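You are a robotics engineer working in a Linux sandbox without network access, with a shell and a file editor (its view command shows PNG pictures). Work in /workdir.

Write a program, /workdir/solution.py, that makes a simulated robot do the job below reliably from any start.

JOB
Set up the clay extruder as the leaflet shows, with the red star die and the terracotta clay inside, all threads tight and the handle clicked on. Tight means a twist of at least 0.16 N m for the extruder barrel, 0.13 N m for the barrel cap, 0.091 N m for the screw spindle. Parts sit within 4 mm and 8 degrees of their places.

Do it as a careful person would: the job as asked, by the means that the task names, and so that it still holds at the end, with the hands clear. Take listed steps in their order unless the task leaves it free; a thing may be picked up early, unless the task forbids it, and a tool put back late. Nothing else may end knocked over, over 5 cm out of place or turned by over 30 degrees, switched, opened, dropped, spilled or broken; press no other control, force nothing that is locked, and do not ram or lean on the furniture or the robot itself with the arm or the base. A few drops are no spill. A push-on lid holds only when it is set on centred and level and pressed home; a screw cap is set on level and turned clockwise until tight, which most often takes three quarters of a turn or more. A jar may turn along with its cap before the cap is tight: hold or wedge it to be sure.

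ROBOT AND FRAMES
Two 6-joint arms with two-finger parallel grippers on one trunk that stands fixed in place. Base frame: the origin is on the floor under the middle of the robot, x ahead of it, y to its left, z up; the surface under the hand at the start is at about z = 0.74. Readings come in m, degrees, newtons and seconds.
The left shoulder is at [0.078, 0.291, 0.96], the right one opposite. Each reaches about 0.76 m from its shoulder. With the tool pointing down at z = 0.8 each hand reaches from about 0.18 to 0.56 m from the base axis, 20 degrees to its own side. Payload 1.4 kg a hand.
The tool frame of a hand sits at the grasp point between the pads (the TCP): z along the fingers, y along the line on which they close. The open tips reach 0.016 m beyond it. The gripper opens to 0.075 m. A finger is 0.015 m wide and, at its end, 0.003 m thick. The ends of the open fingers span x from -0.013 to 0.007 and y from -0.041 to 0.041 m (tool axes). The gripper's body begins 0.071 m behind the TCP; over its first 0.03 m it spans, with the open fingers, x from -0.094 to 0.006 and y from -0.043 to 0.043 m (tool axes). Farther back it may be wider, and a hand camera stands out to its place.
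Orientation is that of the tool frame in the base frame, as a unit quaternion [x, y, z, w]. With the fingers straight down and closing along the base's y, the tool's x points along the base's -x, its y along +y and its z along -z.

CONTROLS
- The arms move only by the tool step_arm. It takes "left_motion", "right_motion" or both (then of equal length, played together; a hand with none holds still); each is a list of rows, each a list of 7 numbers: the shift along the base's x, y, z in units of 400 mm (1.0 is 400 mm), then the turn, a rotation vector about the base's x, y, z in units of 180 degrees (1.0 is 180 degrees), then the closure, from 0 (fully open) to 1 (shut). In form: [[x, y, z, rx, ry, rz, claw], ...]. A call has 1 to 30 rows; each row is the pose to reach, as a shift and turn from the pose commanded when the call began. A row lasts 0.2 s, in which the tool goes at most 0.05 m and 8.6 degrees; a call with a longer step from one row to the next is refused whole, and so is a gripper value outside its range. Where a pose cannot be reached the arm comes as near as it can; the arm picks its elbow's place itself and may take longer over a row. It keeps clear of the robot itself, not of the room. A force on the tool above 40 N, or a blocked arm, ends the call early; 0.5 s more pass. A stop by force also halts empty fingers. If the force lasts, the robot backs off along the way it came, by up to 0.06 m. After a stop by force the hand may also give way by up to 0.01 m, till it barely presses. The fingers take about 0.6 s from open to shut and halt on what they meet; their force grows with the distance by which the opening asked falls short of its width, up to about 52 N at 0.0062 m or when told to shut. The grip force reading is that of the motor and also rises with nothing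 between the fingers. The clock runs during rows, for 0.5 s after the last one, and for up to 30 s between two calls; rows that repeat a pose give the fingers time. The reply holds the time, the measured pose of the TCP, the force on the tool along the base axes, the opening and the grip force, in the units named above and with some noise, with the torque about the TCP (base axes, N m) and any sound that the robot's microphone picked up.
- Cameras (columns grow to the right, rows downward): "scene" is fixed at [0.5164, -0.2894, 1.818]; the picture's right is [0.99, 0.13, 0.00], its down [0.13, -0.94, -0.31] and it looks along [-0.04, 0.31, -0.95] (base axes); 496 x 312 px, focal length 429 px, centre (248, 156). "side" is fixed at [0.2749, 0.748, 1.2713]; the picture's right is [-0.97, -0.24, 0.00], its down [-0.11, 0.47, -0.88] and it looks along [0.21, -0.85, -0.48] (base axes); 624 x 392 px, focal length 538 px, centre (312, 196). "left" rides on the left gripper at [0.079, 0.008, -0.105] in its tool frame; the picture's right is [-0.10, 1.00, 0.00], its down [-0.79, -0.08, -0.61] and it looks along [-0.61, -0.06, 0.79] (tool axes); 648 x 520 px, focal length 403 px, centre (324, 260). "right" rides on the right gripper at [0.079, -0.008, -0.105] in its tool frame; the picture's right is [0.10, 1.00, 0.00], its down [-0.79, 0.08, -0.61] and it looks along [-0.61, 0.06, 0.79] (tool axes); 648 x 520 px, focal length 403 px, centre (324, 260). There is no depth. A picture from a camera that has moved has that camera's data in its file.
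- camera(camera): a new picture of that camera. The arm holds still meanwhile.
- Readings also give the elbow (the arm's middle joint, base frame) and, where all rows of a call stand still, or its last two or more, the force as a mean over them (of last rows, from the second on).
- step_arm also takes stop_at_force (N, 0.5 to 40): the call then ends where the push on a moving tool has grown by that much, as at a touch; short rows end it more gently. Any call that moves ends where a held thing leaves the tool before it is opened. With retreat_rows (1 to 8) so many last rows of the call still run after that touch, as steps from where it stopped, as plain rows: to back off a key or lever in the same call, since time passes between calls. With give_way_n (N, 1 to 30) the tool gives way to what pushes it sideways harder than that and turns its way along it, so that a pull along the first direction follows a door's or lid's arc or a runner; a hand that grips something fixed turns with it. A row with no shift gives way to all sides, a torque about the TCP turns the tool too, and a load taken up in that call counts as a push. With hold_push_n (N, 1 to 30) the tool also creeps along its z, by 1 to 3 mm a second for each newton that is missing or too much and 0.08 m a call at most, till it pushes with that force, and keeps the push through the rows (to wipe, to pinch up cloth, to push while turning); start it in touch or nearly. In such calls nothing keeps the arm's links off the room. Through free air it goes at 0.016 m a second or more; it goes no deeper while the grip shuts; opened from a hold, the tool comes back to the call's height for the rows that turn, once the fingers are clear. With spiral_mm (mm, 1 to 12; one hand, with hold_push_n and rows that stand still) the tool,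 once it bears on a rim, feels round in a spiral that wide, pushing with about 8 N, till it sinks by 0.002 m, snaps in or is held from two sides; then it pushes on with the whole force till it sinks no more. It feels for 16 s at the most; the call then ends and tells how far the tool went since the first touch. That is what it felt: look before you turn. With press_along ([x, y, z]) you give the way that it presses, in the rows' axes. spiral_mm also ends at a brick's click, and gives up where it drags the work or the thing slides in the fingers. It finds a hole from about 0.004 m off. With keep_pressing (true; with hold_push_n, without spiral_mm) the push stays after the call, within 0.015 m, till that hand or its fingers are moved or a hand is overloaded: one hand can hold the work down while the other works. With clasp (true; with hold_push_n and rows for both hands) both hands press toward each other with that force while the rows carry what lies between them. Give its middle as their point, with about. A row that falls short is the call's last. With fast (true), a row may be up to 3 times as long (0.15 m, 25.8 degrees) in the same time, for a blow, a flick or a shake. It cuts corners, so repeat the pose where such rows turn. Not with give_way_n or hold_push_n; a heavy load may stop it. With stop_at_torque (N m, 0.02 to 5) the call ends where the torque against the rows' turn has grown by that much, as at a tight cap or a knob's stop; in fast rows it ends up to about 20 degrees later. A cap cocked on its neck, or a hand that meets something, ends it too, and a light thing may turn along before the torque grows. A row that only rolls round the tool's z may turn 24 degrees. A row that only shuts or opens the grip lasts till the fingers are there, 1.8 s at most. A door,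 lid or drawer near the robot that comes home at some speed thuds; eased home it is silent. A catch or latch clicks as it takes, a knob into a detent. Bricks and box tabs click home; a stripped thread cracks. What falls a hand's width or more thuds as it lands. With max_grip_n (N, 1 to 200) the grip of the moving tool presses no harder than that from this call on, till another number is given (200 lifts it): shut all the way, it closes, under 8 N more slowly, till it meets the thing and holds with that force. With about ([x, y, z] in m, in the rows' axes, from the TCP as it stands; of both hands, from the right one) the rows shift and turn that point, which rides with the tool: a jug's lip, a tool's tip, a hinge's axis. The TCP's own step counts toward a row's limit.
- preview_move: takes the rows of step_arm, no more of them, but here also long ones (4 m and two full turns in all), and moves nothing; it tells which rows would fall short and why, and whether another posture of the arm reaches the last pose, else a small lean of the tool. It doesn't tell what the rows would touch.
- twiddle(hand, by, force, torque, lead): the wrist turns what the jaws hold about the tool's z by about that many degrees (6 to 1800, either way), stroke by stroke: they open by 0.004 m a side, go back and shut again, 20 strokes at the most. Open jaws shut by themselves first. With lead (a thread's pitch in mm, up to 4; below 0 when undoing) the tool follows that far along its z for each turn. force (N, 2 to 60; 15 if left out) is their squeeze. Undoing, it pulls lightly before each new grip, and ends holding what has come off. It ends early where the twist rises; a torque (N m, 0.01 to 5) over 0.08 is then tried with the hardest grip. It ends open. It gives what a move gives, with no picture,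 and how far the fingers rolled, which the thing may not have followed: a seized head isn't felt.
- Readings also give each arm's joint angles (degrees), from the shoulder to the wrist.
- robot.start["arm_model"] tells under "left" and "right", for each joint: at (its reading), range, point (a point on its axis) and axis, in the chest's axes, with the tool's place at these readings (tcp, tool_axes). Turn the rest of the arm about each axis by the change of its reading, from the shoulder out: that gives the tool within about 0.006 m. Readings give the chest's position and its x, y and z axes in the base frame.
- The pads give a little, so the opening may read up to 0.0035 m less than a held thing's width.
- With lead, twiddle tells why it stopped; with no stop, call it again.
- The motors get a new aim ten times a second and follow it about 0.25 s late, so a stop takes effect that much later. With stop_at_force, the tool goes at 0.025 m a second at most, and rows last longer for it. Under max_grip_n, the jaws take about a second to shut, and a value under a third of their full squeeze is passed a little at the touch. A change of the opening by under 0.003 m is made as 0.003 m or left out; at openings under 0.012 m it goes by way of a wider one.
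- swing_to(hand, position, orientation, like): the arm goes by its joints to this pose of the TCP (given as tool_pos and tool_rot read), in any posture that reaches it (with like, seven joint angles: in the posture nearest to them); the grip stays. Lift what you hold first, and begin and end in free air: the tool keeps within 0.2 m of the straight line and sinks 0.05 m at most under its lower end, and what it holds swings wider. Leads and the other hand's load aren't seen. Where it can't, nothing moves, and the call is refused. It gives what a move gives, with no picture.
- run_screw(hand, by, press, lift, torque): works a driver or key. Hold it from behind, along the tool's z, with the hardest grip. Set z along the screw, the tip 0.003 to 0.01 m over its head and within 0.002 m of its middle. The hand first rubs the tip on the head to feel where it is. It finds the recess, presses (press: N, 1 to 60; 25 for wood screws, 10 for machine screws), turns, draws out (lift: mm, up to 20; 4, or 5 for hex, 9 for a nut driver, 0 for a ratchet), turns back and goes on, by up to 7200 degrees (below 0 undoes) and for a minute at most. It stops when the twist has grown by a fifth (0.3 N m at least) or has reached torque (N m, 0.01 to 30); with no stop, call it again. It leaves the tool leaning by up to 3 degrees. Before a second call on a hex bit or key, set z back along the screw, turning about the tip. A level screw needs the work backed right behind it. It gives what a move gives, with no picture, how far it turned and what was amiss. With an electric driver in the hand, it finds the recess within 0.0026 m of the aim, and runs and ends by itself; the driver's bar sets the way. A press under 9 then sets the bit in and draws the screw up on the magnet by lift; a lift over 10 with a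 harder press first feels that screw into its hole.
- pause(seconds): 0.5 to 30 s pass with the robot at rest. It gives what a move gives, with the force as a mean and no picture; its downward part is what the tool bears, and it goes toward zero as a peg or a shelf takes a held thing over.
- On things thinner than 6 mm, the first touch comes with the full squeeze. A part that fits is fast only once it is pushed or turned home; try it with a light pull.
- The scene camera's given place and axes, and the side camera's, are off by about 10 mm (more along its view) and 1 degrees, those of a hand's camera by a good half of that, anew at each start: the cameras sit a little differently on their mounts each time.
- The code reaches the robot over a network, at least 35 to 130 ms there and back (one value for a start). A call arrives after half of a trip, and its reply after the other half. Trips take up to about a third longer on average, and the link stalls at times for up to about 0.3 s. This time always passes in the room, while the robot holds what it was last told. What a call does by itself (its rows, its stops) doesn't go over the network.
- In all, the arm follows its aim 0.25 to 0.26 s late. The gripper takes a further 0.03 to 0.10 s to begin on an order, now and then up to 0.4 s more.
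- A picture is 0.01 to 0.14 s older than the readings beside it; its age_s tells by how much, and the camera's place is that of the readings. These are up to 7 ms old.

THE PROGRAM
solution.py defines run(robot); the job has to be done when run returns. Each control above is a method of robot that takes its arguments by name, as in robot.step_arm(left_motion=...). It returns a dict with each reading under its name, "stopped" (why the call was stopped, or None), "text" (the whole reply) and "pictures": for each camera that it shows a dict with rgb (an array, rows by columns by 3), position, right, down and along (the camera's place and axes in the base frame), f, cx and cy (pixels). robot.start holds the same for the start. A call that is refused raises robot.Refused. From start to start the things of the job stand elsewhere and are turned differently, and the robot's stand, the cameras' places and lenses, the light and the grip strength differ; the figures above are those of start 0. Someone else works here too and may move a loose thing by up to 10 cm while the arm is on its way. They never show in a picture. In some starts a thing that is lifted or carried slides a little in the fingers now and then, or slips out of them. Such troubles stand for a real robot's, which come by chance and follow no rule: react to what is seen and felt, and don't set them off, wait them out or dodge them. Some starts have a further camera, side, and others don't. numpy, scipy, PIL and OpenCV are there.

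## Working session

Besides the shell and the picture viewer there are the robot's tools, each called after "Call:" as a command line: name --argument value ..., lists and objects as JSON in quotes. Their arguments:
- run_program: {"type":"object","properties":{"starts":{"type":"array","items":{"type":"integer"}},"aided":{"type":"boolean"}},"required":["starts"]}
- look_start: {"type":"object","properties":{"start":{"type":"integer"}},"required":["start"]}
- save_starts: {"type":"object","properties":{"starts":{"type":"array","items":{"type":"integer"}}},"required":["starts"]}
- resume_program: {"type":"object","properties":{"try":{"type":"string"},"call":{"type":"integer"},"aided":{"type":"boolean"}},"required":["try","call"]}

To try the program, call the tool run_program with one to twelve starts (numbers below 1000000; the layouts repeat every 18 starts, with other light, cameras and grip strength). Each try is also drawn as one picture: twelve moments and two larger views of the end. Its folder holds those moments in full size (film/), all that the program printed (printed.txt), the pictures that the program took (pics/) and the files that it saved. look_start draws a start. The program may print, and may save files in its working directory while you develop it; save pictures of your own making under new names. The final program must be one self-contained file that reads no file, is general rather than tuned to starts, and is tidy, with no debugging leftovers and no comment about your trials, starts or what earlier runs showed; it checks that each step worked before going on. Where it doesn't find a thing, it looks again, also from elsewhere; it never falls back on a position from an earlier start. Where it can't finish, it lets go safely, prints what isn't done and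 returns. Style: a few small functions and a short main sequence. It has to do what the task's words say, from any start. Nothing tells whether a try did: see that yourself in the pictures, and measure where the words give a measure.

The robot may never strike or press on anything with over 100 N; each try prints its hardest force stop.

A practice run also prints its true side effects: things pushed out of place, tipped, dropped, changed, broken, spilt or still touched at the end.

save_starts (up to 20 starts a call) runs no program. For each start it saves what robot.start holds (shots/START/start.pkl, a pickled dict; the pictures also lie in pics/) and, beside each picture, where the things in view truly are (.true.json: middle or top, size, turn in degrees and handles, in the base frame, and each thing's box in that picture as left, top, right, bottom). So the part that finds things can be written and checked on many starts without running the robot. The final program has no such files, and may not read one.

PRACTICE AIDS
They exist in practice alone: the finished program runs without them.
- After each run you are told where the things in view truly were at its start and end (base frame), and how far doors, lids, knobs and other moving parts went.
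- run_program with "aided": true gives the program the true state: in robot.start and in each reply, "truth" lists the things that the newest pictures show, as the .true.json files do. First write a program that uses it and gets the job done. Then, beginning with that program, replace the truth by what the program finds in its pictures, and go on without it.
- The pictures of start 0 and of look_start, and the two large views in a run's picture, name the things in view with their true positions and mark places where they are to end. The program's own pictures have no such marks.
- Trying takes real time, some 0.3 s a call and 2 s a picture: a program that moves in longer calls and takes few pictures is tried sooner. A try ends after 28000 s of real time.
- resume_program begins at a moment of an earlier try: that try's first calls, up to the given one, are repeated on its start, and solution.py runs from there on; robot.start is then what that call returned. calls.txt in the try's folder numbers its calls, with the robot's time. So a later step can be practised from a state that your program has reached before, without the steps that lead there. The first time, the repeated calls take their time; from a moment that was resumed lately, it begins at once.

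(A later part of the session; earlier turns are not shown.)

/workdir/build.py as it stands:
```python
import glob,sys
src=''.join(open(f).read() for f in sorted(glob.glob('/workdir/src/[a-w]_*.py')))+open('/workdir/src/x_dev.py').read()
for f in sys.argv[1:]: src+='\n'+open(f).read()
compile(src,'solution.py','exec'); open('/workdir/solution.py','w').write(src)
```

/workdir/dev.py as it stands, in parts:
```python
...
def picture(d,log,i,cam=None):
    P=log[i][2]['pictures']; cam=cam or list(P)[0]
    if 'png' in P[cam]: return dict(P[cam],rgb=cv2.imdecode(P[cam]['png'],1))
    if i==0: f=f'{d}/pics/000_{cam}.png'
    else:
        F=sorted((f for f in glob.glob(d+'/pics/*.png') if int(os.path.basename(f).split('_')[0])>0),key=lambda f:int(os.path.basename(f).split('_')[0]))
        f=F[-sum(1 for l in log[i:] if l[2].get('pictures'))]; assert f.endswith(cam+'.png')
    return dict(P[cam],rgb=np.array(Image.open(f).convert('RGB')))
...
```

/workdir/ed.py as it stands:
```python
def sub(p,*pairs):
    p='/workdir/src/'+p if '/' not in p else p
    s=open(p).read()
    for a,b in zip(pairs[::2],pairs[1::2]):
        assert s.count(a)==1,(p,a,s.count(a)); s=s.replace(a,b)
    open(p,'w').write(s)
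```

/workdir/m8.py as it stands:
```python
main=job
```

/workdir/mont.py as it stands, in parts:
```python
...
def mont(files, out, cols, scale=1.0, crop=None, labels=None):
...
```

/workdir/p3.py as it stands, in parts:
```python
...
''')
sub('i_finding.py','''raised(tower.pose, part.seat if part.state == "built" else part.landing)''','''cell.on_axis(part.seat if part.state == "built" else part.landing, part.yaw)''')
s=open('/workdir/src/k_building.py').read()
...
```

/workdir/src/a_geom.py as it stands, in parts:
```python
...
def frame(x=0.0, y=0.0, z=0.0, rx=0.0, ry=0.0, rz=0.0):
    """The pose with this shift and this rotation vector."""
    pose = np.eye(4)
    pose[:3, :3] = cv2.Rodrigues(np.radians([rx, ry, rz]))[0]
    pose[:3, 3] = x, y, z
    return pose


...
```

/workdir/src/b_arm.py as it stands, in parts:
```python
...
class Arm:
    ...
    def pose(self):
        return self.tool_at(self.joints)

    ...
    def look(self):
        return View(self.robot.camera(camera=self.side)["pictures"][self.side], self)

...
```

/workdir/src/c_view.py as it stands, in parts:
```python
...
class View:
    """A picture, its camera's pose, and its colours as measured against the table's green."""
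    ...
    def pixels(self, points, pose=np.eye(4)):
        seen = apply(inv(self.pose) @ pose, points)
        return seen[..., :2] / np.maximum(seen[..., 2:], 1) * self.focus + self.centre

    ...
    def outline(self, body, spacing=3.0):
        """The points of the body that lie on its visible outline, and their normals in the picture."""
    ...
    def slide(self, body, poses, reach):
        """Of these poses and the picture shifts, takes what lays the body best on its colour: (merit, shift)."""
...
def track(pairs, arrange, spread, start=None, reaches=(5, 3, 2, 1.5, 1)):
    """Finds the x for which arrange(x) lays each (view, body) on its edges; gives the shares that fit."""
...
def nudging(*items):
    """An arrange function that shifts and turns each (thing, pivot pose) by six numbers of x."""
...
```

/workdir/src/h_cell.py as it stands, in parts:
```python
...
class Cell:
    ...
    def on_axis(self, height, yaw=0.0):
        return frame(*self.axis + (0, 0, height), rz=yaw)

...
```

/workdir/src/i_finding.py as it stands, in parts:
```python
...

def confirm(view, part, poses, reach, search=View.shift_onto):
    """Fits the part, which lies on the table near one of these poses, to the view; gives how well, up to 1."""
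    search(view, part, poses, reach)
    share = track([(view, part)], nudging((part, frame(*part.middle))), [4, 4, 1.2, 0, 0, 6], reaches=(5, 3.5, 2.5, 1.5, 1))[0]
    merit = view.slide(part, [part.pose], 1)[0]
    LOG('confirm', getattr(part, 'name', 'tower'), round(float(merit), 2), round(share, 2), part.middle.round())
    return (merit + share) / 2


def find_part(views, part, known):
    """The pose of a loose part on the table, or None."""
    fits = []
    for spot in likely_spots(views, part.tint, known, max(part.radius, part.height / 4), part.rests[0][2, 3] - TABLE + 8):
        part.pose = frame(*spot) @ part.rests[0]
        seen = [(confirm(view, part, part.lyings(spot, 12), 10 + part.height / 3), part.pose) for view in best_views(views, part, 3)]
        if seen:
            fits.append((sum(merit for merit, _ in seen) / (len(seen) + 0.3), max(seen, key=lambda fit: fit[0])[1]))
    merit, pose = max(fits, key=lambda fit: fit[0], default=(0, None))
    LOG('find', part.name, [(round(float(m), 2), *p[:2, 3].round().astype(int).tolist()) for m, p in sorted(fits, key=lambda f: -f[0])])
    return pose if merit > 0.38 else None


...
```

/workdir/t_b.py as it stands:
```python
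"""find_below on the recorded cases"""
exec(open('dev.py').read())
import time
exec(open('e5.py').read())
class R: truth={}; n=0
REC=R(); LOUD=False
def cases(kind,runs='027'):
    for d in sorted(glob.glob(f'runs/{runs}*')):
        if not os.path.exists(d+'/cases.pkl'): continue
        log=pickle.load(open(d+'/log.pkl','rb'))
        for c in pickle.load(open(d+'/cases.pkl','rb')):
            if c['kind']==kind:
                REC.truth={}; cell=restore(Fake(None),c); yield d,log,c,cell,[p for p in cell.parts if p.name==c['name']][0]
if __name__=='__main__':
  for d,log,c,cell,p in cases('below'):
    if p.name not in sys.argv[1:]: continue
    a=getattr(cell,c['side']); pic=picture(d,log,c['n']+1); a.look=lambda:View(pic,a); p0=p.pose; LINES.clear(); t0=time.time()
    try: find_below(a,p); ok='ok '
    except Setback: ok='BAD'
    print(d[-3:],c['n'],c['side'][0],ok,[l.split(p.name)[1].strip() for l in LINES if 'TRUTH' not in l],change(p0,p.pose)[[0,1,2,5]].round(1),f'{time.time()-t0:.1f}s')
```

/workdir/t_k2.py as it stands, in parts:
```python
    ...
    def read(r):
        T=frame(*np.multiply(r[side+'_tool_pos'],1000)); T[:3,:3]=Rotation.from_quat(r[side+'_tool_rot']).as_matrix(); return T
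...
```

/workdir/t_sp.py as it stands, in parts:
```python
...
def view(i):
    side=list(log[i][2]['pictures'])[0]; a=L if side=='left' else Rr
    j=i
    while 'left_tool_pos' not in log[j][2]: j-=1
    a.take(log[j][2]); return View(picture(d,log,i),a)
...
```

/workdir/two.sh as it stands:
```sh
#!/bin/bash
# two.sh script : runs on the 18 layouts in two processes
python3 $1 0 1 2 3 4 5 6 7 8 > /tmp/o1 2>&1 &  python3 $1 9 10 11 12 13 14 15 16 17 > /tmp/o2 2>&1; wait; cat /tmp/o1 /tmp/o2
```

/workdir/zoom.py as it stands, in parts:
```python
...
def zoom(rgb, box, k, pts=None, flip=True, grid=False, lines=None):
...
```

```bash
cd /workdir; export OMP_NUM_THREADS=1; ./two.sh t_s6.py; python3 t_b.py spindle | sed -E 's/  +/ /g; s/\[ /[/g' | cut -c1-150
```

```text
0 bar 0.66/0.27 3 | han 0.77/0.23 1 | cap 0.74/0 3 | spi 0.53/0.29 2 a2 | cla 0.76/0.76 4 | die 0.81/0 2 | pis 0.74/0 2 13 s
1 bar 0.61/0.31 6 | han 0.76/0.22 1 | cap 0.73/0.14 2 | spi 0.57/0.28 3 | cla 0.74/0.53 7 | die 0.79/0 3 | pis 0.79/0 4 10 s
2 bar 0.69/0.24 2 | han 0.78/0.17 2 | cap 0.74/0.17 2 | spi 0.47/0.17 2 | cla 0.81/0.27 1 | die 0.77/0 0 | pis 0.72/0 2 9 s
3 bar 0.57/0.24 9 | han 0.8/0.27 1 | cap 0.76/0.13 2 | spi 0.56/0.13 8 a1 | cla 0.79/0.18 9 | die 0.8/0 1 | pis 0.8/0 1 10 s
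4 bar 0.63/0.33 10 | han 0.75/0.19 3 | cap 0.79/0.15 2 | spi 0.5/0.33 1 a2 | cla 0.77/0.32 4 | die 0.78/0 2 | pis 0.78/0 2 9 s
5 bar 0.61/0.29 1 | han 0.76/0.21 6 | cap 0.74/0.13 5 | spi 0.57/0.18 2 | cla 0.83/0.01 1 | die 0.8/0 0 | pis 0.8/0 2 9 s
6 bar 0.55/0.26 1 | han 0.76/0.22 1 | cap 0.78/0.1 1 | spi 0.52/0.26 13 a3 | cla 0.78/0.78 3 | die 0.8/0 3 | pis 0.77/0 2 11 s
7 bar NONE [(0.28, 492, -130), (0.26, 754, 134)] true [275. 177.] | han 0.78/0.26 1 | cap 0.77/0.21 1 | spi 0.53/0.39 11 | cla 0.74/0 2 | die 0.83/0 1 | pis 0.8/0 1 11 s
8 bar NONE [(0.25, 454, 69), (0.19, 519, 144)] true [298. 360.] | han 0.76/0.18 5 a1 | cap 0.77/0.14 4 | spi 0.6/0.28 1 a1 | cla 0.7/0 2 | die 0.81/0 3 | pis 0.77/0 2 9 s
9 bar 0.67/0.3 6 | han 0.8/0.28 2 | cap 0.79/0.22 1 | spi 0.6/0.17 2 | cla 0.83/0.32 1 | die 0.83/0 1 | pis 0.8/0 3 14 s
10 bar 0.7/0.3 2 | han 0.79/0.17 1 | cap 0.76/0.11 3 | spi 0.51/0.27 1 | cla 0.78/0.4 3 | die 0.8/0 2 | pis 0.6/0 1 9 s
11 bar 0.63/0.31 6 | han 0.68/0.22 2 | cap 0.76/0 1 | spi 0.48/0.24 1 | cla 0.79/0.22 5 | die 0.8/0 2 | pis 0.77/0 1 11 s
12 bar 0.59/0.23 4 a1 | han 0.77/0.15 2 | cap 0.77/0.05 1 | spi 0.59/0.13 3 a3 | cla 0.79/0 1 | die 0.8/0 3 | pis 0.79/0 1 13 s
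13 bar 0.66/0.3 4 | han 0.7/0.13 4 | cap 0.73/0.14 1 | spi 0.48/0.31 1 a2 | cla 0.79/0.43 4 | die 0.68/0 1 | pis 0.78/0 2 11 s
14 bar 0.59/0.47 3 a1 | han 0.76/0.21 1 | cap 0.76/0.15 1 | spi 0.53/0.31 0 a1 | cla 0.78/0 3 | die 0.81/0 1 | pis 0.78/0 3 8 s
15 bar 0.69/0.3 1 | han 0.77/0.26 3 | cap 0.79/0.09 3 | spi NONE [(0.37, 406, 393), (0.28, 367, 123)] true [406. 393.] | cla 0.79/0.79 3 | die 0.79/0 2 | pis 0.8/0 3 10 s
16 bar 0.64/0.32 3 | han 0.69/0.2 3 | cap 0.77/0.13 3 | spi 0.6/0.26 1 | cla 0.8/0.64 3 | die 0.78/0 3 | pis 0.67/0 2 8 s
17 bar 0.71/0.31 3 | han 0.74/0.14 1 | cap 0.76/0.18 1 | spi 0.48/0.18 1 a3 | cla 0.8/0 2 | die 0.82/0 1 | pis 0.82/0 1 9 s
108 480 r ok ['0.63 0.56 [424. -188. 753.]', '0.63 0.56 [424. -189. 753.]'] [-4.2 1.8 1.1 0.1] 1.5s
108 498 r ok ['0.56 0.52 [334. -81. 752.]', '0.56 0.67 [334. -82. 754.]'] [-6.4 -2.9 0.8 1.7] 1.4s
108 500 r ok ['0.49 0.7 [334. -81. 755.]', '0.29 0.59 [320. -81. 753.]'] [1.1 -0.1 -1.1 0.5] 1.5s
108 513 r ok ['0.59 0.61 [307. -4. 752.]', '0.57 0.73 [305. -6. 756.]'] [5.6 -5.8 2.7 0.5] 1.5s
108 515 r ok ['0.56 0.62 [308. -5. 752.]', '0.54 0.7 [306. -6. 756.]'] [1.3 -0.8 -1.2 0.4] 1.5s
108 531 r ok ['0.53 0.65 [340. -121. 755.]', '0.52 0.67 [340. -121. 755.]'] [0.2 -0.9 2.3 -0. ] 1.5s
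108 533 r ok ['0.51 0.48 [342. -118. 751.]', '0.48 0.61 [340. -119. 754.]'] [-0.4 3.5 -2. -2.8] 1.5s
108 547 r ok ['0.55 0.56 [302. 2. 752.]', '0.54 0.61 [302. 2. 753.]'] [2.4 1.2 0.1 0.8] 1.6s
108 549 r ok ['0.56 0.82 [300. 1. 756.]', '0.56 0.81 [300. 1. 756.]'] [-3.7 -2.7 7.7 0.5] 1.5s
108 567 r ok ['0.36 0.49 [343. -125. 753.]', '0.5 0.63 [337. -125. 754.]'] [-2.8 -5.8 0.4 0.7] 1.4s
108 569 r ok ['0.47 0.69 [336. -125. 755.]', '0.48 0.69 [336. -125. 755.]'] [-0.5 -0.1 0.6 0.9] 1.6s
108 587 r ok ['0.56 0.63 [301. 4. 752.]', '0.56 0.8 [299. 3. 756.]'] [-1.5 2.7 2.3 -0.3] 1.6s
108 615 l ok ['0.61 0.74 [300. 0. 755.]', '0.6 0.69 [300. 1. 754.]'] [0.5 0.3 1.9 2.6] 1.6s
109 380 r ok ['0.56 0.78 [672. -135. 750.]', '0.56 0.82 [671. -135. 751.]'] [1. -6.2 -2.1 0.9] 2.0s
109 411 r BAD ['0.49 0.24 [655. -142. 752.]', '0.2 0.26 [670. -125. 753.]'] [-18.1 -12.4 0.1 2.7] 2.3s
109 413 r ok ['0.51 0.72 [669. -135. 753.]', '0.51 0.75 [669. -135. 753.]'] [14.6 4. 1.8 2.5] 2.1s
109 438 r ok ['0.6 0.7 [671. -134. 751.]', '0.59 0.7 [672. -134. 750.]'] [3. -2.6 -2.5 0.6] 2.1s
109 457 r ok ['0.83 0.77 [332. -86. 752.]', '0.47 0.27 [341. -102. 753.]'] [-8.4 -7.5 -1.3 2.8] 1.7s
109 459 r ok ['0.53 0.39 [339. -83. 753.]', '0.55 0.51 [334. -85. 753.]'] [-0.8 3.5 3.2 -3.2] 1.9s
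109 494 l ok ['0.34 0.61 [324. -14. 754.]', '0.34 0.63 [324. -14. 754.]'] [47.4 -34.9 1.5 159.9] 1.6s
109 519 l ok ['0.59 0.59 [291. 6. 752.]', '0.58 0.68 [289. 7. 756.]'] [-3. -2. 3.2 0.9] 1.6s
110 471 l ok ['0.55 0.72 [450. 150. 755.]', '0.55 0.75 [450. 150. 755.]'] [-1.9 -0.4 2.8 -0.2] 1.8s
111 469 l ok ['0.56 0.58 [537. 311. 752.]', '0.56 0.68 [538. 311. 754.]'] [0.9 0.6 1.2 0.9] 1.6s
113 383 l ok ['0.7 0.6 [336. 87. 751.]', '0.7 0.65 [336. 87. 753.]'] [-0.6 -2.7 -0.5 0.8] 1.5s
```

```bash
cd /workdir; export OMP_NUM_THREADS=1; python3 - <<'EOF'
from ed import sub
sub('i_finding.py','''def confirm(view, part, poses, reach, search=View.shift_onto):
    """Fits the part, which lies on the table near one of these poses, to the view; gives how well, up to 1."""
    search(view, part, poses, reach)
    share = track([(view, part)], nudging((part, frame(*part.middle))), [4, 4, 1.2, 0, 0, 6], reaches=(5, 3.5, 2.5, 1.5, 1))[0]
    merit = view.slide(part, [part.pose], 1)[0]
''','''def confirm(view, part, poses, reach, search=View.shift_onto):
    """Fits the part, which lies on the table near one of these poses, to the view; gives how well, up to 1."""
    search(view, part, poses, reach)
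    share = track([(view, part)], nudging((part, frame(*part.middle))), [4, 4, 1.6, 0, 0, 6], reaches=(5, 3.5, 2.5, 1.5, 1))[0]
    merit = view.slide(part, [part.pose], 4)[0]
''')
EOF
./two.sh t_s6.py | cut -d'|' -f1,4; cp src/i_finding.py /tmp/i_new.py; cp bak/src_1630/i_finding.py src/i_finding.py;  ./two.sh t_s6.py | cut -d'|' -f1,4; cp /tmp/i_new.py src/i_finding.py
```

```text
0 bar 0.68/0.27 3 | spi 0.57/0.32 2 a2 
1 bar 0.64/0.34 6 | spi 0.57/0.27 3 
2 bar 0.69/0.27 2 | spi 0.5/0.2 2 a1 
3 bar 0.59/0.25 2 | spi 0.59/0.15 8 a1 
4 bar 0.68/0.36 9 | spi 0.56/0.33 2 a2 
5 bar 0.63/0.29 1 | spi 0.57/0.18 2 
6 bar 0.58/0.27 1 | spi 0.55/0.26 9 a3 
7 bar NONE [(0.28, 492, -130), (0.28, 754, 134)] true [275. 177.] | spi 0.59/0.42 14 a1!!! 
8 bar NONE [(0.26, 454, 69), (0.19, 519, 144)] true [298. 360.] | spi 0.61/0.29 1 
9 bar 0.72/0.32 6 | spi 0.65/0.16 2 
10 bar 0.72/0.31 8 | spi 0.51/0.29 1 
11 bar 0.69/0.32 6 | spi 0.52/0.28 1 
12 bar 0.63/0.23 5 | spi 0.63/0.14 3 a3 
13 bar 0.68/0.31 4 | spi 0.53/0.33 1 a2 
14 bar 0.65/0.49 3 a1 | spi 0.53/0.32 0 a1 
15 bar 0.71/0.32 3 | spi NONE [(0.37, 407, 393), (0.3, 367, 123)] true [406. 393.] 
16 bar 0.67/0.34 3 | spi 0.61/0.27 1 
17 bar 0.71/0.32 3 | spi 0.51/0.18 2 a4 
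0 bar 0.59/0.28 3 | spi 0.59/0.33 2 
1 bar 0.62/0.29 6 | spi 0.58/0.29 3 
2 bar 0.64/0.25 2 a1 | spi 0.47/0.16 2 a2 
3 bar 0.56/0.22 9 | spi 0.56/0.17 8 
4 bar 0.66/0.33 9 | spi 0.52/0.31 2 a2 
5 bar 0.61/0.32 1 | spi 0.61/0.18 2 
6 bar 0.54/0.26 1 | spi 0.55/0.27 8 a2 
7 bar NONE [(0.29, 499, -130), (0.26, 754, 134)] true [275. 177.] | spi 0.55/0.41 14 
8 bar NONE [(0.26, 453, 66), (0.19, 521, 203)] true [298. 360.] | spi 0.6/0.3 2 a1 
9 bar 0.65/0.33 2 | spi 0.64/0.17 2 
10 bar 0.68/0.28 2 | spi 0.49/0.24 1 
11 bar 0.67/0.33 6 | spi 0.49/0.31 1 
12 bar 0.62/0.31 3 | spi 0.61/0.13 4 a3 
13 bar 0.65/0.29 4 | spi 0.49/0.31 1 a2 
14 bar 0.63/0.41 4 | spi 0.53/0.27 0 a1 
15 bar 0.67/0.31 3 | spi NONE [(0.34, 406, 395), (0.24, 442, 114)] true [406. 393.] 
16 bar 0.64/0.36 3 | spi 0.6/0.25 1 
17 bar 0.65/0.32 3 | spi 0.52/0.21 1 a3 
```

```bash
cd /workdir; export OMP_NUM_THREADS=1; python3 - <<'EOF'
from ed import sub
sub('i_finding.py','return pose if merit > 0.38 else None','return pose if merit > 0.34 else None')
EOF
python3 build.py e5.py m8.py; (timeout 500 python3 sim.py 4 > /tmp/o1 2>&1 & timeout 500 python3 sim.py 7 > /tmp/o2 2>&1; wait; tail -20 /tmp/o1 /tmp/o2)
```

```text
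tail: option used in invalid context -- 2
```

```bash
cd /workdir; cat /tmp/o1 /tmp/o2; grep -E "SETBACK|PICK|stroke|press|laid" /tmp/sim/lines4.txt | cut -c1-160 | head -70
```

```text
Setback: the barrel does not get tight
Setback: the barrel is not in its place
Setback: the barrel is not to be seen
Setback: the barrel is not where it was
Setback: the barrel is not where it was
Setback: the barrel is not to be seen
Setback: the barrel is not where it was
Setback: the barrel is not where it was
Not built in: barrel, clay, piston, cap, spindle, handle
layout 4 calls 492 pics 134 sim 1070 real 234 [('die', 0, 0, 62), ('bar', 6, -7, 0), ('cla', 124, 126, 0), ('pis', -41, 124, 0), ('cap', -137, -261, 0), ('spi', 134, -114, 13), ('han', -13, -201, 0)]
Setback: out of reach
The extruder is set up.
layout 7 calls 410 pics 127 sim 957 real 209 [('die', 0, 0, 62), ('bar', 0, 0, 57), ('cla', 0, 0, 75), ('pis', 0, 0, 125), ('cap', 0, 0, 142), ('spi', 0, 0, 148), ('han', 0, 0, 216)]
[58] PICK die left 0.99 25 Hold(x=0, z=9.5, width=25.6, twist=0) 43 t 42.8
[83] PICK barrel left 0.68 90 Hold(x=0, z=56, width=30, twist=35) 47 t 104.7
[115] stroke 0 0.15
[120] stroke 0 0.0
[125] stroke 0 0.0
[130] stroke 0 0.0
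[137] stroke 0 0.0
[142] stroke 0 0.0
[147] stroke 0 0.0
[156] stroke 0 0.0
[167] stroke 0 0.0
[176] stroke 0 0.0
[185] stroke 0 0.0
[194] stroke 0 0.0
[205] stroke 0 0.0
[214] stroke 0 0.0
[223] stroke 0 0.0
[232] stroke 0 0.0
[243] stroke 0 0.0
[252] stroke 0 0.0
[261] stroke 0 0.0
[270] stroke 0 0.0
[281] stroke 0 0.0
[290] stroke 0 0.0
[299] stroke 0 0.0
[308] stroke 0 0.0
[319] stroke 0 0.0
[328] stroke 0 0.0
[337] stroke 0 0.0
[346] stroke 0 0.0
[357] stroke 0 0.0
[366] stroke 0 0.0
[375] stroke 0 0.0
[384] stroke 0 0.0
[395] stroke 0 0.0
[404] stroke 0 0.0
[413] stroke 0 0.0
[422] stroke 0 0.0
[433] stroke 0 0.0
[442] stroke 0 0.0
[451] stroke 0 0.0
[452] SETBACK the barrel does not get tight
[480] SETBACK the barrel is not in its place
[504] SETBACK the barrel is not to be seen
[524] PICK barrel left 0.65 55 Hold(x=0, z=56, width=30, twist=35) 47 t 898.7
[527] SETBACK the barrel is not where it was
[550] PICK barrel left 0.02 130 Hold(x=0, z=56, width=30, twist=35) 68 t 941.7
[552] SETBACK the barrel is not where it was
[575] SETBACK the barrel is not to be seen
[595] PICK barrel left 0.65 55 Hold(x=0, z=56, width=30, twist=35) 47 t 1005.3
[598] SETBACK the barrel is not where it was
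[621] PICK barrel left 0.02 130 Hold(x=0, z=56, width=30, twist=35) 68 t 1048.3
[623] SETBACK the barrel is not where it was
```

```bash
cd /workdir; awk '{k=$1; gsub(/[\[\]]/,"",k); if (k+0>=83 && k+0<=122) print}' /tmp/sim/lines4.txt | grep -v -E "missed|settle " | sed -E 's/np\.float64//g; s/  +/ /g; s/\[ /[/g' | cut -c1-200; echo; grep -B12 -A3 "SETBACK" /tmp/sim/lines7.txt | sed -E 's/np\.float64//g; s/  +/ /g; s/\[ /[/g' | cut -c1-200
```

```text
[83] fit tower [0.9] [0. 0. -0.2 0. 0. 0. ]
[83] both [1. 1. 0.9 0.92] part [-0.1 0. 61.9 0.2 -0.1] tower [507.9 51.2 740.4]
[83] TRUTH die [0. 0. 61.7] -130 0 stand [512.5 50. ] -90
[83] CHECKPOINT die 83 t 106.3
[83] PICK barrel left 0.68 90 Hold(x=0, z=56, width=30, twist=35) 47 t 104.7
[86] confirm barrel 0.89 1.0 [553. 219. 760.]
[86] confirm barrel 0.89 1.0 [553. 219. 760.]
[86] TRUTH barrel [555. 219. 759.] 63 90 model [552.8 219.3 759.7]
[86] pregrasp [0.1 0. 0.5 -0. 0. 0.1]
[88] miss [-0. -0.1 0. -0. 0. -0. ]
[89] gap 29.0
[91] fit barrel [1.0] [-0.1 0.2 0.4 -0.2 0.1 -0. ]
[91] TRUTH barrel [554.76 219. 804.34] 63 90 model [552.7 219.4 804.9]
[91] CHECKPOINT barrel_held 91 t 121.5
[95] fit tower [1.0] [-0.1 0.6 1.5 0. 0. 0. ]
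[95] both [1. 0.91 1. 0.89] part [0.2 -0.5 86.5 -0. -0. ] tower [507.7 51.7 741.9]
[95] TRUTH barrel [0.3 -0.6 86.7] 21 0 stand [512.5 50. ] -90
[98] fit tower [1.0] [-0.4 0. 0.1 -0. 0. 0. ]
[98] both [1. 0.92 1. 0.96] part [0.2 -0.2 73.9 0. -0. ] tower [507.3 51.8 742. ]
[98] TRUTH barrel [-0. -0.2 74. ] 21 0 stand [512.5 50. ] -90
[99] settled [1.1 -1.1 71.8 -1.1 1. 6. ]
[100] sunk [-1.6 1.5 60.4 -0.1 0. 6. ] [0, 0, 0]
[101] landed [-0. 0. 62.5 0. -0. 6. ] [0, 0, 0]
[103] fit tower [0.97] [0.1 0.1 0.2 0. 0. -0.1]
[103] both [1. 0.94 0.97 0.96] part [-0.2 -0.1 62.3 0. -0. ] tower [507.5 51.8 742.1]
[103] TRUTH barrel [-0.2 -0.1 62.5] 21 0 stand [512.5 50. ] -90
[104] first [-0. 0. 62.3 -0. -0. -64. ] [0, 0, 0] [0, 0, 0.15]
[110] fit tower [0.53, 0.4, 0.6, 0.47, 0.0, 0.13, 0.73] [1.3 -9.7 -2.5 -0. -0. -0.3]
[110] both [0.1 1. 0.4 0.95] part [-0.4 -0.3 62.7 0.1 0.5] tower [508.7 44.1 739.6]
[110] TRUTH barrel [0. 0. 62.1] -49 0 stand [512.5 50. ] -90
[112] back t 155.6 21.0 [0. -0. 0.] gap 52.0 F [0, 0, 0] Mz 0 z 62.1 -49 0 stand [512.5 50. ] -90
[113] probe t 158.4 17.0 [0. -0. 0.] gap 29.0 F [0, 0, 0] Mz 0.15 z 62.1 -53 0 stand [512.5 50. ] -90
[114] probe t 160.6 -31.0 [-0. -0. 0.] gap 29.0 F [0, 0, 0] Mz 0.15 z 61.7 -101 0 stand [512.5 50. ] -90
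[115] probe t 163.0 -79.0 [-0. -0. 0.] gap 29.0 F [0, 0, 0] Mz 0 z 61.8 -149 0 stand [512.5 50. ] -90
[115] stroke 0 0.15
[117] back t 169.7 21.0 [-0. 0. 0.] gap 52.0 F [0, 0, 0] Mz 0 z 0.3 -149 0 stand [512.5 50. ] -90
[118] probe t 172.5 17.0 [0. -0. 0.] gap 0.0 F [0, 0, 0] Mz 0 z 0.3 -149 0 stand [512.5 50. ] -90
[119] probe t 174.7 -31.0 [-0. -0. 0.] gap 0.0 F [0, 0, 0] Mz 0 z 0.3 -149 0 stand [512.5 50. ] -90
[120] probe t 177.1 -79.0 [-0. -0. 0.] gap 0.0 F [0, 0, 0] Mz 0 z 0.3 -149 0 stand [512.5 50. ] -90
[120] stroke 0 0.0
[122] back t 183.3 21.0 [-0. 0. 0.] gap 52.0 F [0, 0, 0] Mz 0 z 0.3 -149 0 stand [512.5 50. ] -90

[522] left missed [0. -0.72 -0.34 0. 0. 0. ] run [0. 0. 0. 0. 0. 0.]
[523] left missed [-0. 0. -0. 0. -0. -0.] run [-0. 1.8 -9. 9. -0. -0. ]
[525] fit tower [1.0] [-0. -0. 0. 0. 0. 0.2]
[525] both [1. 1. 1. 1.] part [0. -0. 215.9 0.4 -0.1] tower [508.6 100.9 740.1]
[525] TRUTH handle [0. 0. 216.] 156 0 stand [512.5 100. ] -90
[525] CHECKPOINT handle 525 t 933.9
[526] right missed [0. 0. 0. 0. 0. 0.] run [0. 0. 0. 0. 0. 0.]
[527] right missed [0. -0. 0. -0. 0. 0.] run [-1.2 3.9 -9. 9. -0.7 -1. ]
[528] right missed [-0. -0. 0. -0. 0. 0.] run [-9. -9. 9. -0.9 9. 9. ]
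[529] left missed [0. 0. 0. 0. 0. 0.] run [0. 0. 0. 0. 0. 0.]
[530] left STOPPED out of reach
[532] left STOPPED out of reach
[532] SETBACK out of reach
[533] right missed [0. 0. 0. 0. 0. 0.] run [0. 0. 0. 0. 0. 0.]
[534] right missed [-0.01 -0. 0. -0. 0. -0.01] run [-0. 0.9 -9. 9. 0. -0. ]
[535] right missed [-0. 0. 0. 0. 0. 0.] run [-0. -0.9 9. -9. 0. 0. ]
```

```bash
cd /workdir; cat runs/027*/lines.txt | grep -A1 "fit tower" | grep -v "^--" | paste - - | sed -E 's/np\.float64//g; s/  +/ /g; s/\[ /[/g' | awk -F'fit tower ' '{print $2}' | grep -E "^\[[0-9.]+," | cut -c1-200; cat runs/027*/lines.txt | grep -c "fit tower"; cat runs/027*/lines.txt | grep "fit tower" | sed -E 's/.*fit tower \[([0-9.]+).*/\1/' | sort -n | awk '{a[NR]=$1} END{for(i=0;i<=10;i++) printf "%s ", a[int(1+(NR-1)*i/10)]}'
```

```text
[0.77, 0.2, 0.47, 0.33, 0.77, 0.13, 0.18] [-0.8 -0.2 -1.6 -0. 0. -0.2]	[78] both [0.96 0. 0.79 0.82] part [-0.3 0.6 61.8 -0.1 -0.5] tower [510. 38.7 737.8]
[0.78, 0.12, 0.77, 0.79, 0.79, 0.2, 0.08] [0.3 -0.2 2.1 -0. 0. -0.1]	[84] both [1. 0.88 0.79 0.77] part [-0.1 0.5 61.7 -0.1 0.2] tower [510.3 38.5 740. ]
[0.0, 0.07, 0.0, 0.2, 0.0, 0.07, 0.13] [0.6 0.4 6. -0. 0. 0.1]	[130] both [0.92 0.98 0. 0.8 ] part [0.8 0.5 62.1 -0.9 -0.4] tower [510.3 38.4 741. ]
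[0.0, 0.0, 0.07, 0.07, 0.0, 0.0, 0.07] [0. 0. 0. 0. 0. -0.]	[194] both [0.7 0.93 0. 0.81] part [0.2 -0.4 57.4 -0.3 -0.1] tower [510. 38. 740.2]
[0.78, 0.78, 0.29, 0.72, 0.33, 0.21, 0.09] [2.1 2.5 -0.8 0. 0. -0. ]	[403] fit cap [0.92] [0.8 -0. 0.5 -0.2 -0.5 -0. ]
[0.76, 0.27, 0.19, 0.75, 0.79, 0.08, 0.16] [-0.5 -1.5 0.5 0. 0. -0. ]	[414] fit cap [0.96] [0.7 0.2 0.3 0.1 -0.3 0. ]
[0.65, 0.4, 0.82] [0.1 -7.5 -0.4 0. 0. 0. ]	[625] both [0.62 0.83 0.62 0.86] part [-4.2 4.5 174.4 3.4 -1.2] tower [508.3 31.4 741.8]
[0.67, 1.0] [-0.4 5.8 -2. -0. 0. 0. ]	[628] both [0.6 0.79 1. 0.9 ] part [-5.2 -3.9 171.6 1.8 -0.5] tower [510.6 37. 739.5]
[0.35, 0.15, 0.25, 0.29, 0.31, 0.16, 0.32] [-2.7 2.4 -1.3 -0. -0. -0. ]	[741] both [0.34 0.31 0.32 0.94] part [-0.6 0.9 213.7 4.9 0.2] tower [507.9 39.9 738.8]
[0.76, 0.16, 0.79, 0.24, 0.83] [-0.6 -2.3 -0.5 0. -0. -0.1]	[70] both [0.98 1. 0.77 0.85] part [3.7 5.6 83.4 0.7 -0.3] tower [553.6 37.8 739.4]
[0.77, 0.35, 0.32, 0.26, 0.23, 0.23, 0.13] [0.1 0.6 0. 0. -0. 0.2]	[78] both [0.95 0. 0.78 0.84] part [0.1 -0.2 62. -0.1 0.1] tower [553.9 37.7 738.6]
[0.78, 0.2, 0.3, 0.47, 0.79, 0.17, 0.15] [-0.6 0.4 1.3 0. -0. -0.3]	[84] both [0.95 1. 0.77 0.84] part [0.4 -0.2 61.8 -0.1 0.1] tower [553.2 38.1 740. ]
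[0.64, 0.9] [0.7 2.4 2.4 0. -0. 0. ]	[244] both [0.87 1. 0.88 0.89] part [-3.5 -7.7 173. 0.6 -1. ] tower [555.7 41.3 741.1]
[0.79, 0.24, 0.28, 0.77, 0.76, 0.16, 0.15] [-0.2 -0.2 -0.3 -0. 0. -0.1]	[308] both [0.96 0.87 0.74 0.81] part [0.9 0.2 160.5 -0.3 0.2] tower [554.2 39.8 740.5]
[0.0, 0.0, 0.0, 0.0, 0.0, 0.0, 0.12] [0. 0. 0. -0. 0. -0.]	[115] both [0.72 0.71 0. 0.89] part [-5.2 0.7 84.4 1.9 -0.1] tower [513.6 250.6 737.9]
[0.0, 0.0, 0.0, 0.0, 0.0, 0.0, 0.07] [0. 0. 0. 0. 0. -0.]	[130] both [0.3 0.98 0. 0.84] part [0. -0.4 63.3 -0. 0.2] tower [511.4 249. 735.4]
[0.07, 0.0, 0.13, 0.27, 0.0, 0.0, 0.5] [-11.8 -7.8 1.4 -0. 0. 0.3]	[187] both [0.11 0.93 0.2 0.46] part [1.1 1.8 55.7 0.2 0.6] tower [502.2 243.3 741. ]
[0.0, 0.0, 0.0, 0.0, 0.0, 0.07, 0.07] [0. 0. 0. 0. 0. -0.]	[193] both [0.4 0.93 0. 0.67] part [0.4 -0.5 57.3 -0.1 1.1] tower [501.2 245. 740. ]
[0.21, 0.74, 0.15, 0.19, 0.13, 0.76, 0.08] [7.2 8. 2.3 0. 0. -1.9]	[207] both [0.95 0.96 0.81 0.93] part [-10. -8.2 168.8 1.4 -0.1] tower [508.5 252.9 742. ]
[0.71, 0.15, 0.76, 0.73, 0.73, 0.17, 0.15] [-0.5 -0.5 -0.2 0. 0. -0.2]	[210] fit clay [1.0] [-0.9 0.1 0.5 -0.2 -1.7 -0. ]
[0.79, 0.27, 0.79, 0.8] [-0.2 -1.1 -0.2 0. 0. 0.3]	[223] both [0.11 0.04 0.86 0.93] part [0.2 -0. 132.7 0.4 -0.7] tower [508.5 251.9 741.7]
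[0.72, 0.22, 0.28, 0.5, 0.72, 0.28, 0.13] [-0.3 0.2 -2. -0. 0. 0. ]	[241] fit piston [0.98] [0.6 -0.4 0.3 -0.4 -4.1 0. ]
[0.8, 0.82] [1.1 1.9 2. 0. 0. -0.5]	[256] both [0.21 0.16 0.82 0.92] part [-0.4 0.1 143.6 -0. 0.1] tower [509.4 252.4 741. ]
[0.8, 0.6, 0.13, 0.79, 0.79, 0.1, 0.12] [-1.1 0.3 1.8 0. 0. -0.4]	[395] fit cap [0.95] [0.3 -0. 0.3 0.3 -0.7 -0. ]
[0.0, 0.0, 0.0, 0.0, 0.0, 0.0, 0.0] [0. -0. 0. -0. -0. -0.]	[482] fit spindle [0.68, 0.36, 0.39, 0.63, 0.77, 0.4, 0.32, 0.44] [0.8 -0.2 0.3 0.1 -1.2 -0. ]
[0.0, 0.0, 0.0, 0.0, 0.0, 0.0, 0.0] [0. -0. -0. -0. 0. 0.]	[485] fit spindle [0.76, 0.42, 0.31, 0.63, 0.71, 0.5, 0.38, 0.58] [-0.3 0.2 -0.7 0.2 -0.3 -0.1]
[0.2, 0.17, 0.35, 0.09, 1.0] [-0.3 0.4 -4.2 0. 0. -0. ]	[492] both [0.73 0.8 1. 0.92] part [0. -0.8 160.5 0.3 0.9] tower [508.4 251.6 733.5]
[0.39, 0.3, 1.0] [2.1 2.2 5.9 -0. -0. 0.1]	[499] both [0.8 0.83 1. 0.85] part [1. 0.5 160.7 -1.3 -0.8] tower [509.7 253.3 739.8]
[0.72, 0.75, 0.16, 0.73, 0.7, 0.23, 0.14] [-0.2 1.6 -0.2 -0. -0. 0. ]	[600] both [0.29 0.78 0.82 0.95] part [-0. 0.5 216.6 0.5 0.3] tower [508. 253.9 740.1]
[0.79, 0.21, 0.14, 0.79, 0.81] [0.1 0.1 0.7 0. 0. -0.5]	[376] both [0.88 0.2 0.81 0.97] part [-0.7 0.4 137.6 -0.2 -0.1] tower [506.9 155.7 742.4]
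[0.07, 0.0, 0.02, 0.09, 0.03, 0.05, 0.02] [-0.4 -0.2 -4.1 0. 0. 0. ]	[117] fit barrel [0.09, 0.1, 0.15, 0.16, 0.11, 0.08, 0.14, 0.2] [3.1 0.6 -4.1 -0.2 2.1 0.1]
[0.8, 0.8, 0.45, 0.96] [0.1 2.2 4.8 -0. 0. 0.2]	[145] both [0.86 0.98 0.92 0.86] part [0.2 -0.1 63.3 -0.2 -0.2] tower [519.6 46.3 740.2]
[0.0, 0.0, 0.0, 0.0, 0.0, 0.07, 0.07] [0. 0. 0. 0. 0. -0.]	[186] both [0.85 0.79 0. 0.82] part [0.2 -0.5 63.2 -0.4 -0.1] tower [462.3 294.3 739.6]
[0.13, 0.0, 0.2, 0.2, 0.0, 0.0, 0.21] [-0. 0.1 0. 0. -0. -0. ]	[240] both [0.85 0.79 0. 0.82] part [0.2 -0.7 57.6 -0.5 -0.3] tower [463.4 293. 739.5]
[0.79, 0.17, 0.35, 0.83] [-0.3 -1.7 -0.5 -0. -0. -0. ]	[282] both [0.86 1. 0.79 0.91] part [-0.6 4.5 172.2 -0.2 -0.4] tower [462.8 291.9 741.5]
[0.79, 0.27, 0.27, 0.77, 0.75, 0.16, 0.06] [-0.4 0.2 0.5 -0. 0. -0.5]	[312] fit cap [0.96] [1.4 0.8 0.7 0.8 -1.2 -0.1]
[0.79, 0.25, 0.27, 0.76, 0.67, 0.09, 0.09] [-0.8 -0.2 1.5 -0. 0. -0.2]	[315] fit cap [0.98] [-0.2 0.1 -0.6 0.4 -0.3 -0.1]
[0.73, 0.13, 0.4, 0.74, 0.69, 0.08, 0.13] [0.4 0. -0.9 -0. 0. 0.2]	[319] both [0.98 0.9 0.72 0.75] part [0.2 0.3 147.3 -0.4 -0.1] tower [463.3 293.8 740.5]
[0.72, 0.53, 0.98] [0.5 -1. -0.9 -0. -0. 0. ]	[398] fit spindle [0.82] [1.2 0.7 -0.6 0.1 0.1 0. ]
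215
0.0 0.72 0.81 0.83 0.87 0.89 0.93 0.96 1.0 1.0 1.0 
```

```bash
cd /workdir; export OMP_NUM_THREADS=1; cat > t_g.py <<'EOF'
exec(open('t_b.py').read().split("if __name__")[0])
def all_cases(runs='027'):
    for k in('gauge','measure'): yield from cases(k,runs)
def hook(cell,d,log,c):
    P=[picture(d,log,c['n']+k) for k in(1,2)]
    cell.left.look=lambda:View(P[0],cell.left); cell.right.look=lambda:View(P[1],cell.right); return P
if __name__=='__main__':
  want={tuple(a.split(':')) for a in sys.argv[1:]}; ims=[]
  for d,log,c,cell,p in all_cases():
    if (d[-3:],str(c['n']+2)) not in want: continue
    P=hook(cell,d,log,c); v=cell.left.look()
    p.pose=cell.left.pose@p.held if c['kind']=='gauge' else cell.on_axis(c['height'],p.yaw)
    v.screens+=[p,cell.tower]
    a=v.pixels(v.outline(cell.tower)[0],cell.tower.pose); b=v.pixels(v.outline(p)[0],p.pose)
    print(d[-3:],c['n'],c['kind'],p.name,len(a),len(b))
    ims.append(zoom(v.rgb,(100,0,560,440),1,[(a,(255,255,0)),(b,(0,255,255))],flip=True))
  mont(ims,'o.png',3)
EOF
python3 t_g.py 110:492 110:499 110:482 110:187 108:625 108:741 110:130 108:130 113:186
```

```text
108 623 gauge spindle 28 194
110 480 gauge spindle 0 231
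110 490 gauge spindle 83 212
108 128 measure barrel 0 197
108 739 measure handle 90 165
110 128 measure barrel 0 192
110 185 measure barrel 2 340
110 497 measure spindle 8 165
113 184 measure barrel 0 192
```

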